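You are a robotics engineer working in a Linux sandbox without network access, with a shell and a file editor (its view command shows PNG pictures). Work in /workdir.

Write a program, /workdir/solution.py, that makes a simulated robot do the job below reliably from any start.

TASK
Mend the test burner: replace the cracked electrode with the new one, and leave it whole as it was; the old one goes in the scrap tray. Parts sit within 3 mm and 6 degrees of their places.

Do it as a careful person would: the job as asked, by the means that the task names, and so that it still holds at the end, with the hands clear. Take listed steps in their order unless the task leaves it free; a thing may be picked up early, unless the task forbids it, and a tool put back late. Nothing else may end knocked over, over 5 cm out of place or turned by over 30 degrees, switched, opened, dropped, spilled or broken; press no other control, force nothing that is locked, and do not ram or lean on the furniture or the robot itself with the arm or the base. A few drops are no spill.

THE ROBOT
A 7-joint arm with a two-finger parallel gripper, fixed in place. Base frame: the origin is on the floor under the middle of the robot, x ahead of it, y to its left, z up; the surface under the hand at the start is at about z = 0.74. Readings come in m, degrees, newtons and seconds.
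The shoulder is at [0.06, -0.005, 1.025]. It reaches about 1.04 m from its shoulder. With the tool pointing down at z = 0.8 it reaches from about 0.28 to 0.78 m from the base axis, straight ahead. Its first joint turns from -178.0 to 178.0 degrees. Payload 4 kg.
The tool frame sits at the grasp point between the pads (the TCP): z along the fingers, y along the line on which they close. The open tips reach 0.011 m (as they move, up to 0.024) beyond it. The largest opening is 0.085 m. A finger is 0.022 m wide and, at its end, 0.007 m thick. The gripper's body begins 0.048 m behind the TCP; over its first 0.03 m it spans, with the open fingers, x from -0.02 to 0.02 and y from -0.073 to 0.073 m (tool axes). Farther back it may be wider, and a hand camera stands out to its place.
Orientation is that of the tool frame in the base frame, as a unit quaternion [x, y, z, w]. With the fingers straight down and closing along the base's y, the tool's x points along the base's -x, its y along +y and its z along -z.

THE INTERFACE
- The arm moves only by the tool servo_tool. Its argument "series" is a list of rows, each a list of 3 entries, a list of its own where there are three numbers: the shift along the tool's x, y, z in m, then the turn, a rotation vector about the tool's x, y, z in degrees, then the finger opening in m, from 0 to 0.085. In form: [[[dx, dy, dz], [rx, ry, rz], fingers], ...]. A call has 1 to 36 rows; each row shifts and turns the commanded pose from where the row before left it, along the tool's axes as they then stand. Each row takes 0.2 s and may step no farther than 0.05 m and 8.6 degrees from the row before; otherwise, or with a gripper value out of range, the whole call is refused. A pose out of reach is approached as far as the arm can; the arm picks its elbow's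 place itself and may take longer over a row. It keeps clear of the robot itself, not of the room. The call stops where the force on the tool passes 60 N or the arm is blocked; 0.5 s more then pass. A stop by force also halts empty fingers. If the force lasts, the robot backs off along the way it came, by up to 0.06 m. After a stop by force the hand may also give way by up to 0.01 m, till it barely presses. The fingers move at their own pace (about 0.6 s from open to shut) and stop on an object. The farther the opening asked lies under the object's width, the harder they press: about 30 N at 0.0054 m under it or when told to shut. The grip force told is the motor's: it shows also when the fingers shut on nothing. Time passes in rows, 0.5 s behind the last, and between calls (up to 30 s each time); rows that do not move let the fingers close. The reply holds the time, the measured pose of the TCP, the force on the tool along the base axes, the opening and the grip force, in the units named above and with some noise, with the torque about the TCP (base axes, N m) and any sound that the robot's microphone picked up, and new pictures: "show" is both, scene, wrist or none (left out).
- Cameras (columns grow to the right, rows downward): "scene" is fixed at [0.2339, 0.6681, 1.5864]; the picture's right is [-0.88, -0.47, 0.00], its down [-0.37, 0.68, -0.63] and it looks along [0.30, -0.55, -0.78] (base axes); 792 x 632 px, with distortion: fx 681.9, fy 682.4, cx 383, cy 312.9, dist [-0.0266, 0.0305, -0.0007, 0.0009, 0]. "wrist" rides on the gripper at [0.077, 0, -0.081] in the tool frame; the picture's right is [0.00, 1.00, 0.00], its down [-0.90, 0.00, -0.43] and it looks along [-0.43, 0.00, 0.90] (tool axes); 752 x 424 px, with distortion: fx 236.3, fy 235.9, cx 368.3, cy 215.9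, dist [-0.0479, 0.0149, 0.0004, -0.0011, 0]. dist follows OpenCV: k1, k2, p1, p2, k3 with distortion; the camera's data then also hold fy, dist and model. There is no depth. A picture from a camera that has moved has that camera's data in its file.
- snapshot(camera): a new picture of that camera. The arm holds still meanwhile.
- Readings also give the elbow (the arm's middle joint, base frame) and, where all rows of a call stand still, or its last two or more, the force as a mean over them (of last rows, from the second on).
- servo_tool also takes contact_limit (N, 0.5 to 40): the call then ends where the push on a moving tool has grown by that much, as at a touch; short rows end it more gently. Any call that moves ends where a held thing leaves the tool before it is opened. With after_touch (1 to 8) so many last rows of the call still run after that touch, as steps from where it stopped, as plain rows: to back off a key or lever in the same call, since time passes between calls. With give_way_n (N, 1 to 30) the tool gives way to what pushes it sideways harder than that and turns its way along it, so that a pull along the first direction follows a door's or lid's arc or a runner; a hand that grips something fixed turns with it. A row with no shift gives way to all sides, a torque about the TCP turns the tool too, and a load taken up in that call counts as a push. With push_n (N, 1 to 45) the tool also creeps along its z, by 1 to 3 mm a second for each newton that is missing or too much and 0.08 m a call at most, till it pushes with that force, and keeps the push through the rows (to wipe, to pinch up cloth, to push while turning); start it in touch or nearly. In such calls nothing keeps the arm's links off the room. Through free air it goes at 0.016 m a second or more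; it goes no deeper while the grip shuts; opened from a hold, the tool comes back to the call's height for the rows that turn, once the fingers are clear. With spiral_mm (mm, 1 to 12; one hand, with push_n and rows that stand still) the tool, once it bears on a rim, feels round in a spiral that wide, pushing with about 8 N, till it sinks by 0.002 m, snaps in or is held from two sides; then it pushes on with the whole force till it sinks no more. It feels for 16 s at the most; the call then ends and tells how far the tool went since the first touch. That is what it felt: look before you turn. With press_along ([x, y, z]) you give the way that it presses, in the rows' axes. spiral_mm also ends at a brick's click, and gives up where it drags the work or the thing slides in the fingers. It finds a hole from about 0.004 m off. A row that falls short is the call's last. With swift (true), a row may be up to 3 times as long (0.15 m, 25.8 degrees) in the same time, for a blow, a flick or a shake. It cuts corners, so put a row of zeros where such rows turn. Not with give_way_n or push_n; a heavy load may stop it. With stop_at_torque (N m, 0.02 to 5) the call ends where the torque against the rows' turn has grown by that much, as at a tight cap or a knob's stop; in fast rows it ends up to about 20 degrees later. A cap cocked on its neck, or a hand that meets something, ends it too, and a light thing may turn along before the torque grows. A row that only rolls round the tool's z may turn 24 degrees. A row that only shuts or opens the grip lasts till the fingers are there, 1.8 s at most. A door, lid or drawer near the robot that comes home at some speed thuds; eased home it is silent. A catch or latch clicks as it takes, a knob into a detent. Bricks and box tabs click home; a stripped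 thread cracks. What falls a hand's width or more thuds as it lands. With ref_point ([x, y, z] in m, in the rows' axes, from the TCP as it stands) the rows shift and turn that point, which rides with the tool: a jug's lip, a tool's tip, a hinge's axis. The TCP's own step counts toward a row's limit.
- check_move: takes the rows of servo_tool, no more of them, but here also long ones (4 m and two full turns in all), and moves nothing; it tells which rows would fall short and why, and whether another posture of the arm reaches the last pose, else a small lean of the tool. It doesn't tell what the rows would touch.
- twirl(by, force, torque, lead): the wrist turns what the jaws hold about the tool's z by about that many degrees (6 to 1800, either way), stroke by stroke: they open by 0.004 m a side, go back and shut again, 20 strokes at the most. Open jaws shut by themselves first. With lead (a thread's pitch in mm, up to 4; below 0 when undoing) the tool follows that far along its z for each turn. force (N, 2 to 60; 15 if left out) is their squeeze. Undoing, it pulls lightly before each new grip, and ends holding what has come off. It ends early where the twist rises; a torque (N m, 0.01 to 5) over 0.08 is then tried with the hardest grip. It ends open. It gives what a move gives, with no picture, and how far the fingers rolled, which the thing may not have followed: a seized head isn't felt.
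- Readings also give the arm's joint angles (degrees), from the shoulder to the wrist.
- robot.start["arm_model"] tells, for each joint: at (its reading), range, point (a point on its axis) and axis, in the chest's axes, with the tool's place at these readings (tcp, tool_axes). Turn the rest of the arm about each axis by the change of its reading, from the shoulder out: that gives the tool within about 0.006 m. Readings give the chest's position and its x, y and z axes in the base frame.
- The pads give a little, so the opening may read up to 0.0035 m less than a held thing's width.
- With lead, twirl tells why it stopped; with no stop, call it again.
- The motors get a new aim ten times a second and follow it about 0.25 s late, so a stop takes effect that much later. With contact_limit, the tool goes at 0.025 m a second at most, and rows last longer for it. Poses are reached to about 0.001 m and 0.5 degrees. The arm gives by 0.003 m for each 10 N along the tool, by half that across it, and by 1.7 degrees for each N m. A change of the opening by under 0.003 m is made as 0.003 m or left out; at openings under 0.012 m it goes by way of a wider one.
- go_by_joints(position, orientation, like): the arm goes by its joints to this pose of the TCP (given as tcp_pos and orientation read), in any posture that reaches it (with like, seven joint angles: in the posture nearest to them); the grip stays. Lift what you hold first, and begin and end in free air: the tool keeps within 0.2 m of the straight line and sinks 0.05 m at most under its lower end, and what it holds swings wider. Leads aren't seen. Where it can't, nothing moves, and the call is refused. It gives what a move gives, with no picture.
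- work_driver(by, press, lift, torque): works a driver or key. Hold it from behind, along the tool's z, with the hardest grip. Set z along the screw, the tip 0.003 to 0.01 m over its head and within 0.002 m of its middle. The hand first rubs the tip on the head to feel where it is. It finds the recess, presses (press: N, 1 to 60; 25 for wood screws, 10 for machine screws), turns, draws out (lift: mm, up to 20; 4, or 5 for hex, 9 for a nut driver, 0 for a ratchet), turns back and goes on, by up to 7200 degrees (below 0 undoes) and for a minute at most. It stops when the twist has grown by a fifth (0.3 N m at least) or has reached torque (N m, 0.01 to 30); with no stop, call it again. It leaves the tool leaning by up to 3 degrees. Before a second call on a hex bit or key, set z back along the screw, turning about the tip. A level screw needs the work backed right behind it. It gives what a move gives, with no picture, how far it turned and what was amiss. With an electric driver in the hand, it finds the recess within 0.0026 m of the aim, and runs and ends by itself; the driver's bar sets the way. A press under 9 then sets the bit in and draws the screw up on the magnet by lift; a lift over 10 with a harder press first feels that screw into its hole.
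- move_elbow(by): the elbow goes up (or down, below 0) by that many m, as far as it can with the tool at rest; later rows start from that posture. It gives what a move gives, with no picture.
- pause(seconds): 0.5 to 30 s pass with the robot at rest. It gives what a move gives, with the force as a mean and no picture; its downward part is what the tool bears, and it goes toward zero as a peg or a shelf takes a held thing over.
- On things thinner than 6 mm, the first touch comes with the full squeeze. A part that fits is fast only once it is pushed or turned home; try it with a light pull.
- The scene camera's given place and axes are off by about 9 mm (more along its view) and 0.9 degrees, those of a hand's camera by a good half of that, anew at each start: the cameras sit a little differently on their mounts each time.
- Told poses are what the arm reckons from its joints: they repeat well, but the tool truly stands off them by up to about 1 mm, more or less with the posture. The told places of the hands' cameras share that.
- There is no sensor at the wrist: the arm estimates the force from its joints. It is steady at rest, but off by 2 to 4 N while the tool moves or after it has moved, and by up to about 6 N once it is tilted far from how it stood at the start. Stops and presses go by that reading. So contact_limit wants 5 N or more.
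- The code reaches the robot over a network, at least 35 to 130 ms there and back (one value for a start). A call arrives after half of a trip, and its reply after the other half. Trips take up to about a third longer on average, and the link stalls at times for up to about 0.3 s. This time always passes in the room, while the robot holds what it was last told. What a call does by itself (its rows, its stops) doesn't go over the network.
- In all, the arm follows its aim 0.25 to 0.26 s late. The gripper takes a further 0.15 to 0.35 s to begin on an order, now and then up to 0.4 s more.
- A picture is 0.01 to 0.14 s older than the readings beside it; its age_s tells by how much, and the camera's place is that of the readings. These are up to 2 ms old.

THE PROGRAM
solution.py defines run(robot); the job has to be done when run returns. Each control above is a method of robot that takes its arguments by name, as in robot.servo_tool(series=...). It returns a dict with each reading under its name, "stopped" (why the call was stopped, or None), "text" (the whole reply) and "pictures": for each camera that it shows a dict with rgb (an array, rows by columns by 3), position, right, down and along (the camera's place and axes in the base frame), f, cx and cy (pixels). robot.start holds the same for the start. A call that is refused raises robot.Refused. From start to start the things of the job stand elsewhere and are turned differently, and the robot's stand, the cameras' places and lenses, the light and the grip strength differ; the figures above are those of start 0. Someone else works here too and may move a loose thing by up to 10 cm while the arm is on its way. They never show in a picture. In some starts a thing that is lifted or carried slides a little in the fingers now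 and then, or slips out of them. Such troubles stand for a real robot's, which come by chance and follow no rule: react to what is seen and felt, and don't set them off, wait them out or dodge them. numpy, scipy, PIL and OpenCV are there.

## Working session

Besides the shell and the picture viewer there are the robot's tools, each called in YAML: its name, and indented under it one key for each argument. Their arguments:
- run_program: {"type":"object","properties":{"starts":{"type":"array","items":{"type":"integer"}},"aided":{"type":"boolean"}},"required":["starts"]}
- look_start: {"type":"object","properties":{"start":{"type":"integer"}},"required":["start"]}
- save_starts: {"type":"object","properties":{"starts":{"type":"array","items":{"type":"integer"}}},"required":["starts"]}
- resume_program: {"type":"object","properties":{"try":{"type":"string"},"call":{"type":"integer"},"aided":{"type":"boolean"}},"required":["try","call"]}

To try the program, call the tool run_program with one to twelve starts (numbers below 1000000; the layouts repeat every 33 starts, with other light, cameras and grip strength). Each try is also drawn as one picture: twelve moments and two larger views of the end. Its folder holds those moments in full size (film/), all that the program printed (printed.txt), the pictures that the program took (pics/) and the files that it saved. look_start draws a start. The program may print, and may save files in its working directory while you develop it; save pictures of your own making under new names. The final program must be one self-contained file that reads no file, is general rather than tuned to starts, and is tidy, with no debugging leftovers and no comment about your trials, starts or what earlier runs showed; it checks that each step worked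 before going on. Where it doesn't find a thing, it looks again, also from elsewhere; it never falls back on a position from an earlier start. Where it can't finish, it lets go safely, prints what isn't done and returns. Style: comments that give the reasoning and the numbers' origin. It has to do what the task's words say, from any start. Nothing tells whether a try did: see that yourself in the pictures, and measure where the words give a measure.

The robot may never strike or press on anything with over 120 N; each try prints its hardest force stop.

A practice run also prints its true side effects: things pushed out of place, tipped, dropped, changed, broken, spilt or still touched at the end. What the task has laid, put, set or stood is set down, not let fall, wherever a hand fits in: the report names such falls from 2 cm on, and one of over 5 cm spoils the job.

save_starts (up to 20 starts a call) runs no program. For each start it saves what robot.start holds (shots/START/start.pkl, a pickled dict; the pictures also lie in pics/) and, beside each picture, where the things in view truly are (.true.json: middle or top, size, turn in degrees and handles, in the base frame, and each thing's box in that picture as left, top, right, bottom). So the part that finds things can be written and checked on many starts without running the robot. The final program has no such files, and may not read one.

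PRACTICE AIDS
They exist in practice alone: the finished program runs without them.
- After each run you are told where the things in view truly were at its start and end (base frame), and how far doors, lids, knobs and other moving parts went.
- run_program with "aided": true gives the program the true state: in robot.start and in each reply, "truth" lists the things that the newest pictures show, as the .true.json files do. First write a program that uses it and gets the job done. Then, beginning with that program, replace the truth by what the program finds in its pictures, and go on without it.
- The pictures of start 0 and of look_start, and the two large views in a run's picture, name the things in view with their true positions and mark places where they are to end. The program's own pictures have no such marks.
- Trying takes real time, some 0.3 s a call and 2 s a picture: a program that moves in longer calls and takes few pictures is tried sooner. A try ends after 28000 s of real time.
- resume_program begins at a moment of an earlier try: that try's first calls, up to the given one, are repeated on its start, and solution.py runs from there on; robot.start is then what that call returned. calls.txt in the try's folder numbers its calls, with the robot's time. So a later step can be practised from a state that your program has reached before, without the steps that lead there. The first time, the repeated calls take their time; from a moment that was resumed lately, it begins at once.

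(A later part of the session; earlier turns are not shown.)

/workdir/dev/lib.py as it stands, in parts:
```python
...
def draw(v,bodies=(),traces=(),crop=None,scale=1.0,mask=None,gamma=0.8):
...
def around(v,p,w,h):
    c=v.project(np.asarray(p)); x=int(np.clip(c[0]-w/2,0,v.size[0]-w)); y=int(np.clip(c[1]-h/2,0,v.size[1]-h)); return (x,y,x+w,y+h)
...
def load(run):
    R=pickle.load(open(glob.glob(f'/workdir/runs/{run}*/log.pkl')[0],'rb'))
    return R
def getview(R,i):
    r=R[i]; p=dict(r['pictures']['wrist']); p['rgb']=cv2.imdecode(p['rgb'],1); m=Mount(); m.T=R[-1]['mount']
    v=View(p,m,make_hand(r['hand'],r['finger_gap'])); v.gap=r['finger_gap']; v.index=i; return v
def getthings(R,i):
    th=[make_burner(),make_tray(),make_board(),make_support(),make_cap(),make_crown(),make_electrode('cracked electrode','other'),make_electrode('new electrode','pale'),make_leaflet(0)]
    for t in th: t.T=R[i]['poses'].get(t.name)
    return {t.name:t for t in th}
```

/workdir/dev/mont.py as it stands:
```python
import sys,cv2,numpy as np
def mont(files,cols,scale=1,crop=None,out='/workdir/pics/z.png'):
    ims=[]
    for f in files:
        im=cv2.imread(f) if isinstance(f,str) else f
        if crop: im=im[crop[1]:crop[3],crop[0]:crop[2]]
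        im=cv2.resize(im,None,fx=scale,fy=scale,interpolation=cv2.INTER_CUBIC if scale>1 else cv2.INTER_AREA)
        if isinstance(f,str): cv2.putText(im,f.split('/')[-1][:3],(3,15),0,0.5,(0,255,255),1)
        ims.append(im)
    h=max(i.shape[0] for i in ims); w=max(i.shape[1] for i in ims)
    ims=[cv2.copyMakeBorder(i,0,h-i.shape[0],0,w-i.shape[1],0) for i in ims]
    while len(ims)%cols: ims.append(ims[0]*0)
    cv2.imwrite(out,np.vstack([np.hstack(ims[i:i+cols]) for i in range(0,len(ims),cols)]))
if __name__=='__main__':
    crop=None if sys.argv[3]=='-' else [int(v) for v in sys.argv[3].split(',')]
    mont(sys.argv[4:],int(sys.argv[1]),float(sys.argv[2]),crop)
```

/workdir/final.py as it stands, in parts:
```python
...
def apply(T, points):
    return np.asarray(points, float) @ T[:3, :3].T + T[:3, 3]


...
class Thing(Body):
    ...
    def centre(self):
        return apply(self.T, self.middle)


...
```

```bash
cd /workdir; cut -c1-230 runs/013_start2/log.txt | sed -n '/TRANSFER cap/,$p' | head -30; echo; cut -c1-230 runs/013_start1/log.txt | sed -n '/TRANSFER flame/,$p' | head -90
```

```text
 111.3 c36  p13    === TRANSFER cap on_bench cpu=49
 111.3 c36  p13     plan rel yaw=215 lean=0 aside=-0.0 depth=5.5 strain=0.25
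 111.3 c36  p13     pick
 120.5 c38  p14       measure cap [14] 0.96 uvz=[ 0.03 -0.38 60.18] yaw=-0.0 tilt=0.0 moved=[ 0.29 -0.25  0.18]   ERR=[-0.01  0.37 -1.04] true yaw=-45.0 tilt=0
 122.4 c40  p15       measure cap [15] 0.95 uvz=[-0.23 -0.34 60.44] yaw=-0.0 tilt=0.1 moved=[-0.22 -0.15  0.26]   ERR=[-0.23  0.23 -0.78] true yaw=-45.0 tilt=0
 128.0 c44  p16      measure cap [16] 0.95 uvz=[-0.46 -0.49 60.45] yaw=-0.1 tilt=0.4 moved=[ 0.19 -0.13  0.14]  inhand waist=[ 0.08  0.19 15.34] dturn=[ 0.03 -0.37  0.04] gap=0.0503  ERR=[-0.28 -0.01 -0.78] true yaw=-45.0 tilt=0
 129.7 c45  p16     place
 130.4 c46  p17      measure cap [17] 0.97 uvz=[-0.49 -0.09 71.85] yaw=-0.1 tilt=0.3 moved=[-0.02  0.13  0.03]  inhand waist=[ 0.2   0.18 15.32] dturn=[0.18 0.24 0.01] gap=0.0503  ERR=[ 0.44  0.23 -0.37] true yaw=-45.0 tilt=0
 133.4 c48  p17       stopped: stopped in row 5: the held thing left the tool; the commanded pose is now the measured one [0.1, 1.1, -0.3]
 133.4 c48  p17       TEXT stopped in row 5: the held thing left the tool; the commanded pose is now the measured one
 133.4 c48  p17       SETBACK travel the arm was stopped: stopped in row 5: the held thing left the tool; the commanded pose is now the measured one
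 133.4 c48  p17    free_hand
 135.8 c49  p17     TEXT heard: thud, thud
 137.4 c50  p17    LOCATE cap
 146.9 c54  p19      candidates cap ['0.23', '0.20', '0.20', '0.11', '0.06', '0.04'] uvz=[-49.53  73.57   8.  ] yaw=-44.9 tilt=0.0
 146.9 c54  p19     choose cap False None 
 154.9 c58  p21      candidates cap ['0.21', '0.16', '0.12', '0.10', '0.09', '0.06'] uvz=[-47.26 -72.8    8.  ] yaw=-44.9 tilt=0.0
 154.9 c58  p21     choose cap False None 
 163.1 c62  p23      candidates cap ['0.23', '0.18', '0.18', '0.18', '0.11', '0.04'] uvz=[ 44.61 -61.47  30.  ] yaw=-44.9 tilt=0.0
 163.1 c62  p23     choose cap False None 
 171.6 c66  p25      candidates cap ['0.40', '0.36', '0.04', '0.01', '0.01', '0.00'] uvz=[-51.34 -79.03   8.  ] yaw=-44.9 tilt=0.0
 171.6 c66  p25      measure cap [24, 25] 0.40 uvz=[-50.91 -79.32   7.99] yaw=-44.9 tilt=0.0 moved=[ 0.51  0.09 -0.01]   ERR=[-177.31 -506.5   746.76] true yaw=122.0 tilt=180
 171.6 c66  p25      measure cap [24, 25] 0.50 uvz=[ -6.16 -34.14  30.  ] yaw=-44.9 tilt=0.0 moved=[0.27 0.69 0.  ]   ERR=[-177.55 -442.9   768.78] true yaw=122.0 tilt=180
 171.6 c66  p25     choose cap False None 
 180.3 c70  p27      candidates cap ['0.22', '0.09', '0.00', '-0.01', '-0.11'] uvz=[ 56.18 -80.36   8.  ] yaw=-44.9 tilt=0.0
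 180.3 c70  p27     choose cap False None 
 189.7 c74  p29      candidates cap ['0.48', '0.33', '0.03', '0.02', '0.01', '0.01'] uvz=[-6.5  38.88 30.  ] yaw=-44.9 tilt=0.0
 189.7 c74  p29      measure cap [28, 29] 0.52 uvz=[-9.   40.9  29.98] yaw=-44.9 tilt=0.0 moved=[-3.2  -0.34 -0.02]   ERR=[-232.56 -391.79  768.75] true yaw=122.0 tilt=180
 189.7 c74  p29      measure cap [28, 29] 0.34 uvz=[-48.07  81.9    8.01] yaw=-44.9 tilt=0.0 moved=[0.18 1.09 0.01]   ERR=[-289.18 -390.36  746.79] true yaw=122.0 tilt=180
 189.7 c74  p29     choose cap False None 

 152.6 c57  p20    === TRANSFER flame crown on_bench cpu=57
 152.6 c57  p20     plan rel yaw=295 lean=0 aside=-0.0 depth=5.0 strain=0.72
 152.6 c57  p20     pick
 159.6 c61  p21       measure flame crown [21] 0.84 uvz=[-0.06  0.17 32.11] yaw=0.6 tilt=0.2 moved=[-0.22  0.06  0.11]   ERR=[-0.95 -0.94 -0.53] true yaw=-135.0 tilt=0
 161.5 c63  p22       measure flame crown [22] 0.74 uvz=[-0.32  0.36 32.03] yaw=0.7 tilt=0.4 moved=[-0.38 -0.05 -0.08]   ERR=[-1.33 -0.99 -0.61] true yaw=-135.0 tilt=0
 167.2 c67  p23      measure flame crown [23] 0.69 uvz=[-0.55 -0.45 32.01] yaw=0.5 tilt=0.7 moved=[ 0.08 -0.08 -0.05]  inhand waist=[-0.05 -0.07 17.31] dturn=[ 0.02 -0.22  0.28] gap=0.0452  ERR=[ 0.   -0.69 -0.63] true yaw=-135.0 
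 170.0 c68  p23     place
 170.8 c69  p24      measure flame crown [24] 0.69 uvz=[-0.82 -0.36 60.53] yaw=0.6 tilt=0.8 moved=[ 0.06 -0.07 -0.04]  inhand waist=[-0.08 -0.17 17.36] dturn=[-0.12 -0.13 -0.14] gap=0.0452  ERR=[-0.28 -0.85 -1.11] true yaw=-135.0 
 177.3 c73  p25      measure flame crown [25] 0.78 uvz=[-155.57   56.51   13.34] yaw=-14.7 tilt=0.2 moved=[-0.03 -0.09  0.11]  inhand waist=[-0.05 -0.25 17.24] dturn=[ 0.05 -0.16  0.41] gap=0.0452  ERR=[-0.51 -1.32 -0.3 ] true yaw
 177.3 c73  p25      lower to uvz=[-155.45   56.89    0.  ] yaw=-14.4 tilt=0.0
 181.4 c75  p25      lowered: off goal [0.26 0.47 0.44] force [ 1.1 -3.3  7.4]
 186.1 c77  p25     inspect
 191.3 c80  p27      measure flame crown [26, 27] 0.86 uvz=[-154.96   56.36    0.03] yaw=-15.4 tilt=0.8 moved=[ 0.26 -0.38 -0.41]   ERR=[-0.2  -0.89 -0.61] true yaw=-150.0 tilt=0
 191.3 c80  p27    === TRANSFER cracked electrode in_tray cpu=59
 191.3 c80  p27     plan rel yaw=224 lean=10 aside=0.0 depth=8.0 strain=0.49
 191.3 c80  p27     pick
 195.7 c82  p28       measure cracked electrode [28] 0.85 uvz=[-31.08   0.96  33.  ] yaw=0.0 tilt=0.0 moved=[-0.73  0.62 -0.  ]   ERR=[-0.34 -0.36  0.21] true yaw=-45.0 tilt=0
 198.2 c84  p29       measure cracked electrode [29] 0.83 uvz=[-31.34   0.81  32.99] yaw=0.0 tilt=0.0 moved=[-0.08 -0.29 -0.  ]   ERR=[-0.42 -0.64  0.21] true yaw=-45.0 tilt=0
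 204.6 c88  p30      measure cracked electrode [30] 0.50 uvz=[-31.56   0.98  33.01] yaw=0.3 tilt=0.1 moved=[0.01 0.12 0.01]  inhand waist=[ 0.62  0.03 16.74] dturn=[-0.02 -0.13 -0.39] gap=0.008  ERR=[-0.74 -0.66 -0.78] true yaw=-4
 206.7 c89  p30     place
 207.6 c90  p31      measure cracked electrode [31] 0.45 uvz=[-32.21   0.61  50.81] yaw=0.3 tilt=0.5 moved=[ 0.02 -0.12 -0.01]  inhand waist=[ 0.56  0.02 16.75] dturn=[ 0.   -0.42  0.  ] gap=0.008  ERR=[ 0.05 -0.23 -0.98] true yaw
 215.9 c94  p32      measure cracked electrode [32] 0.55 uvz=[ 49.84 298.85  18.53] yaw=-15.1 tilt=1.3 moved=[-0.04 -0.34 -0.  ]  inhand waist=[ 0.37  0.   16.72] dturn=[ 0.08 -1.02  0.21] gap=0.008  ERR=[-0.48 -0.42 -1.27] true y
 215.9 c94  p32       measure scrap tray [32] 0.97 uvz=[ 50.73 299.84  -0.9 ] yaw=0.1 tilt=0.4 moved=[-0.15  0.23 -0.81]   ERR=[-0.48 -0.38 -0.69] true yaw=-45.0 tilt=0
 215.9 c94  p32      lower to uvz=[ 50.75 299.57   5.92] yaw=-14.9 tilt=0.7
 219.5 c96  p32      lowered: off goal [-0.53  0.29 -0.76] force [ 1.9 -4.2  6.4]
 224.1 c98  p32     inspect
 229.6 c101 p34      measure cracked electrode [33, 34] 0.78 uvz=[ 50.47 300.27   4.88] yaw=-15.1 tilt=0.9 moved=[ 0.25 -0.01 -0.28]   ERR=[-0.61 -0.28 -0.91] true yaw=-60.0 tilt=0
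 229.6 c101 p34    === TRANSFER new electrode on_seat cpu=61
 229.6 c101 p34     plan rel yaw=88 lean=0 aside=-0.0 depth=8.0 strain=0.59
 229.6 c101 p34     pick
 234.0 c103 p35       measure new electrode [35] 0.82 uvz=[  92.77 -126.37   -0.02] yaw=-45.1 tilt=0.1 moved=[ 0.17 -0.29 -0.01]   ERR=[ 0.25 -0.44  0.19] true yaw=65.0 tilt=0
 235.9 c105 p36       measure new electrode [36] 0.86 uvz=[  92.56 -125.85   -0.04] yaw=-45.1 tilt=0.0 moved=[-0.5   0.21 -0.02]   ERR=[-0.25 -0.23  0.17] true yaw=65.0 tilt=0
 242.3 c109 p37      measure new electrode [37] 0.73 uvz=[  92.9  -127.25   -0.17] yaw=-45.1 tilt=0.1 moved=[ 0.81 -0.64 -0.04]  inhand waist=[ 1.04 -0.12 15.97] dturn=[ 0.02 -0.11  0.  ] gap=0.008  ERR=[ 1.02 -2.   -0.96] true ya
 244.4 c110 p37     place
 245.2 c111 p38      measure new electrode [38] 0.70 uvz=[  92.56 -125.86   18.14] yaw=-45.1 tilt=2.4 moved=[-0.52  0.52  0.07]  inhand waist=[ 0.64 -0.13 15.91] dturn=[-0.09 -2.23 -0.01] gap=0.008  ERR=[ 0.36 -0.77 -0.67] true ya
 250.8 c115 p39      measure new electrode [39] 0.40 uvz=[-31.49  -0.73  59.03] yaw=-29.8 tilt=0.9 moved=[-0.2   0.2   0.39]  inhand waist=[ 0.26 -0.21 15.51] dturn=[-0.06  0.78 -0.09] gap=0.008  ERR=[ 0.32 -0.67  0.24] true yaw=8
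 250.8 c115 p39      measure burner [39] 0.74 uvz=[0. 0. 0.] yaw=-0.0 tilt=0.0 moved=[-0.09 -0.16 -0.47]  
 250.8 c115 p39      lower to uvz=[-31.17   0.03  32.57] yaw=-30.1 tilt=0.1
 256.7 c117 p39      lowered: off goal [0.46 0.68 0.93] force [-0.2 -3.8 10.5]
 261.4 c119 p39     inspect
 266.6 c122 p41      measure new electrode [40, 41] 0.82 uvz=[-30.71  -0.01  30.07] yaw=-30.3 tilt=0.4 moved=[-0.01 -0.21 -3.43]   ERR=[-0.34 -0.66 -2.72] true yaw=80.0 tilt=0
 266.6 c122 p41    === TRANSFER new electrode on_seat cpu=63
 266.6 c122 p41     plan rel yaw=179 lean=0 aside=-0.0 depth=8.0 strain=0.26
 266.6 c122 p41     pick
 268.8 c124 p42       measure new electrode [42] 0.45 uvz=[-30.03   0.25  30.07] yaw=-30.3 tilt=0.4 moved=[0.29 0.67 0.  ]   ERR=[-0.05  0.01 -2.72] true yaw=80.0 tilt=0
 270.8 c126 p43       measure new electrode [43] 0.75 uvz=[-31.96  -0.28  30.08] yaw=-30.3 tilt=0.4 moved=[-0.99 -1.75  0.01]   ERR=[-1.03 -1.74 -2.71] true yaw=80.0 tilt=0
 270.8 c126 p43       SETBACK confirm the new electrode is not where it was
 270.8 c126 p43    free_hand
 272.7 c127 p43    LOCATE new electrode
 281.5 c131 p45      candidates new electrode ['0.48', '0.44', '0.43', '0.39', '0.39', '0.37'] uvz=[-59.42  83.8    8.  ] yaw=-45.1 tilt=0.0
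 281.5 c131 p45      measure new electrode [44, 45] 0.59 uvz=[-61.69  84.48   7.99] yaw=-45.1 tilt=0.0 moved=[-2.08 -1.13 -0.01]   ERR=[-82.12  36.88 -24.8 ] true yaw=80.0 tilt=0
 281.5 c131 p45      measure new electrode [44, 45] 0.46 uvz=[-56.03 -35.66  40.37] yaw=85.1 tilt=101.0 moved=[-0.6   1.49  0.  ]   ERR=[ 19.35 -58.5  -15.64] true yaw=80.0 tilt=0
 281.5 c131 p45      measure new electrode [44, 45] 0.54 uvz=[-54.83  63.03  30.  ] yaw=-45.1 tilt=0.0 moved=[ 1.96 -1.4   0.  ]   ERR=[-62.08  26.61  -2.78] true yaw=80.0 tilt=0
 281.5 c131 p45      measure new electrode [44, 45] 0.24 uvz=[55.47 51.22 29.97] yaw=-45.1 tilt=0.0 moved=[ 0.16  0.42 -0.03]   ERR=[24.12 96.43 -2.82] true yaw=80.0 tilt=0
 281.5 c131 p45      measure new electrode [44, 45] 0.37 uvz=[55.1  47.3  29.97] yaw=-45.1 tilt=0.0 moved=[ 0.67 -0.61 -0.03]   ERR=[26.62 93.41 -2.82] true yaw=80.0 tilt=0
 281.5 c131 p45      measure new electrode [44, 45] 0.36 uvz=[38.6  44.43 40.37] yaw=-132.8 tilt=101.0 moved=[ 0.28 -1.2  -0.  ]   ERR=[ 16.23  98.81 -15.64] true yaw=80.0 tilt=0
 281.5 c131 p45     choose new electrode False None 
 293.6 c135 p47      candidates new electrode ['0.56', '0.48', '0.42', '0.41', '0.39', '0.39'] uvz=[-59.77 -83.08   8.  ] yaw=-45.1 tilt=0.0
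 293.6 c135 p47      measure new electrode [46, 47] 0.38 uvz=[-62.06 -82.28   8.  ] yaw=-45.1 tilt=0.0 moved=[-2.18 -1.07 -0.  ]   ERR=[ 35.77 -81.05 -24.79] true yaw=80.0 tilt=0
 293.6 c135 p47      measure new electrode [46, 47] 0.47 uvz=[-54.6  -65.9   30.01] yaw=-45.1 tilt=0.0 moved=[-0.52  1.78  0.01]   ERR=[ 29.43 -64.21  -2.78] true yaw=80.0 tilt=0
 293.6 c135 p47      measure new electrode [46, 47] 0.47 uvz=[  32.39 -152.29   18.77] yaw=77.5 tilt=101.0 moved=[2.39 0.34 0.01]   ERR=[162.35 -79.65 -37.23] true yaw=80.0 tilt=0
 293.6 c135 p47      measure new electrode [46, 47] 0.27 uvz=[ 41.49 -62.52  18.26] yaw=136.2 tilt=101.0 moved=[ 0.02  0.68 -0.11]   ERR=[113.98   6.7  -37.75] true yaw=80.0 tilt=0
 293.6 c135 p47      measure new electrode [46, 47] 0.36 uvz=[ 40.11 -45.56  40.31] yaw=131.7 tilt=101.0 moved=[-0.99  0.19 -0.06]   ERR=[100.96  16.2  -15.7 ] true yaw=80.0 tilt=0
 293.6 c135 p47      measure new electrode [46, 47] 0.40 uvz=[ 55.61 -55.08  18.34] yaw=104.4 tilt=101.0 moved=[ 0.08 -0.19 -0.03]   ERR=[116.04  11.82 -37.67] true yaw=80.0 tilt=0
 293.6 c135 p47     choose new electrode False None 
 305.9 c139 p49      candidates new electrode ['0.43', '0.42', '0.40', '0.40', '0.40', '0.39'] uvz=[  29.35 -165.52    8.4 ] yaw=-45.1 tilt=0.0
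 305.9 c139 p49      measure new electrode [48, 49] 0.50 uvz=[  31.12 -165.31    8.4 ] yaw=-45.1 tilt=0.0 moved=[ 1.09  1.4  -0.  ]   ERR=[160.35 -73.61 -24.39] true yaw=80.0 tilt=0
 305.9 c139 p49      measure new electrode [48, 49] 0.39 uvz=[ 69.44 -54.44  18.34] yaw=76.2 tilt=101.0 moved=[-0.48  0.44 -0.03]   ERR=[118.78  15.42 -37.67] true yaw=80.0 tilt=0
 305.9 c139 p49      measure new electrode [48, 49] 0.47 uvz=[-55.17 -38.65  40.36] yaw=86.7 tilt=101.0 moved=[ 1.22 -0.63 -0.01]   ERR=[ 22.48 -59.65 -15.65] true yaw=80.0 tilt=0
 305.9 c139 p49      measure new electrode [48, 49] 0.40 uvz=[-49.91 -70.45  40.35] yaw=-73.0 tilt=101.0 moved=[-0.22 -0.14 -0.01]   ERR=[ 19.04 -55.15 -15.66] true yaw=80.0 tilt=0
 305.9 c139 p49      measure new electrode [48, 49] 0.40 uvz=[ 61.92 -53.64  18.35] yaw=92.4 tilt=101.0 moved=[-0.18 -0.9  -0.01]   ERR=[117.08  14.08 -37.65] true yaw=80.0 tilt=0
 305.9 c139 p49      measure new electrode [48, 49] 0.22 uvz=[-59.06  80.41   8.01] yaw=-45.1 tilt=0.0 moved=[ 1.35 -1.11  0.01]   ERR=[-77.38  35.87 -24.78] true yaw=80.0 tilt=0
 305.9 c139 p49     choose new electrode False None 
 318.3 c143 p51      candidates new electrode ['0.47', '0.47', '0.43', '0.42', '0.41', '0.41'] uvz=[-61.61 -99.01  18.37] yaw=-90.1 tilt=101.0
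 318.3 c143 p51      measure new electrode [50, 51] 0.41 uvz=[ -60.74 -100.32   18.32] yaw=-92.8 tilt=101.0 moved=[ 2.19  0.32 -0.04]   ERR=[ 36.6  -78.68 -37.68] true yaw=80.0 tilt=0
 318.3 c143 p51      measure new electrode [50, 51] 0.31 uvz=[-42.89 -64.12  18.4 ] yaw=44.5 tilt=101.0 moved=[-0.09  1.21  0.04]   ERR=[ 36.32 -73.79 -37.6 ] true yaw=80.0 tilt=0
 318.3 c143 p51      measure new electrode [50, 51] 0.00 uvz=[ 57.9  -92.95  18.37] yaw=-105.1 tilt=101.0 moved=[0. 0. 0.]   ERR=[118.42  13.   -37.64] true yaw=80.0 tilt=0
 318.3 c143 p51      measure new electrode [50, 51] 0.00 uvz=[ 58.62 -92.19  18.37] yaw=-90.1 tilt=101.0 moved=[0. 0. 0.]   ERR=[114.42  11.   -37.64] true yaw=80.0 tilt=0
 318.3 c143 p51      measure new electrode [50, 51] 0.44 uvz=[ -63.15 -100.26   18.34] yaw=-102.8 tilt=101.0 moved=[ 1.1   0.67 -0.02]   ERR=[ 37.52 -78.33 -37.66] true yaw=80.0 tilt=0
 318.3 c143 p51      measure new electrode [50, 51] 0.40 uvz=[-36.03 -69.88  18.41] yaw=26.1 tilt=101.0 moved=[0.78 3.02 0.05]   ERR=[ 39.19 -71.98 -37.59] true yaw=80.0 tilt=0
 318.3 c143 p51     choose new electrode False None 
 329.6 c147 p53      candidates new electrode ['0.42', '0.40', '0.39', '0.38', '0.38', '0.36'] uvz=[ 66.6  -85.84   8.  ] yaw=-45.1 tilt=0.0
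 329.6 c147 p53      measure new electrode [52, 53] 0.31 uvz=[ 65.8  -84.86   8.01] yaw=-45.1 tilt=0.0 moved=[-1.26  0.12  0.01]   ERR=[127.82   7.72 -24.78] true yaw=80.0 tilt=0
 329.6 c147 p53      measure new electrode [52, 53] 0.41 uvz=[ 63.64 -97.96  18.37] yaw=-91.8 tilt=101.0 moved=[-0.63 -0.72  0.  ]   ERR=[122.45  10.88 -37.64] true yaw=80.0 tilt=0
 329.6 c147 p53      measure new electrode [52, 53] 0.38 uvz=[  72.68 -165.46   18.8 ] yaw=100.1 tilt=101.0 moved=[ 0.42 -0.8   0.04]   ERR=[205.5  -55.19 -37.2 ] true yaw=80.0 tilt=0
 329.6 c147 p53      measure new electrode [52, 53] 0.49 uvz=[ 71.14 -59.95  18.36] yaw=77.4 tilt=101.0 moved=[ 1.15 -0.65 -0.  ]   ERR=[124.24  12.96 -37.64] true yaw=80.0 tilt=0
 329.6 c147 p53      measure new electrode [52, 53] 0.28 uvz=[  49.48 -172.13    8.39] yaw=-45.1 tilt=0.0 moved=[ 1.06  0.99 -0.01]   ERR=[178.15 -65.41 -24.39] true yaw=80.0 tilt=0
 329.6 c147 p53      measure new electrode [52, 53] 0.26 uvz=[ 70.24 -97.39  18.37] yaw=-61.7 tilt=101.0 moved=[ 0.41 -0.09 -0.  ]   ERR=[121.49   7.51 -37.64] true yaw=80.0 tilt=0
 329.6 c147 p53     choose new electrode False None 
 341.4 c151 p55      candidates new electrode ['0.54', '0.53', '0.52', '0.49', '0.48', '0.47'] uvz=[-60.64  83.95   8.  ] yaw=-45.1 tilt=0.0
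```

View /workdir/runs/013_start2/film.png

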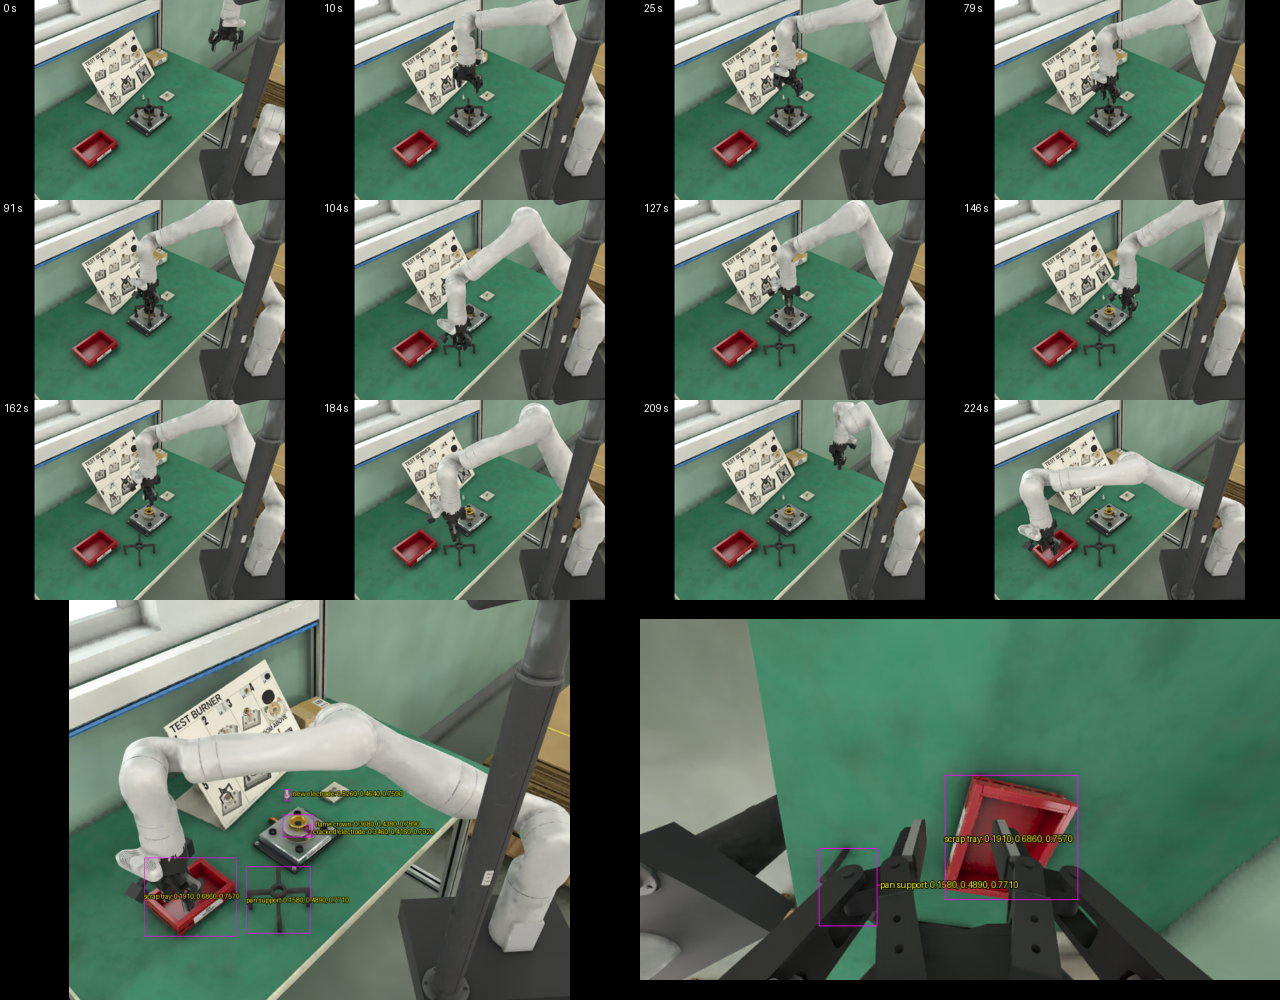

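```bash
cd /workdir/dev; sed -n 44,52p ../runs/013_start2/calls.txt | cut -c1-400; cat > t7.py <<'E'
from lib import *
R=load('013_start1'); ims=[]
for i in (38,39,40,41,42,43,44,45):
    v=getview(R,i); th=getthings(R,41); p=apply(th['burner'].T,(-.031,0,.055)) if i!=38 else getthings(R,38)['new electrode'].centre()
    im=draw(v,[],crop=around(v,p,110,110),scale=3.5); cv2.putText(im,str(i),(3,15),0,0.6,(0,255,255),2); ims.append(im)
mont(ims,4)
E
python3 t7.py
```

```text
44 128.0 s servo_tool
45 129.7 s servo_tool
46 130.4 s servo_tool
47 131.8 s servo_tool
48 133.4 s servo_tool
49 135.8 s servo_tool
50 137.4 s servo_tool
51 140.9 s servo_tool
52 141.7 s servo_tool
```

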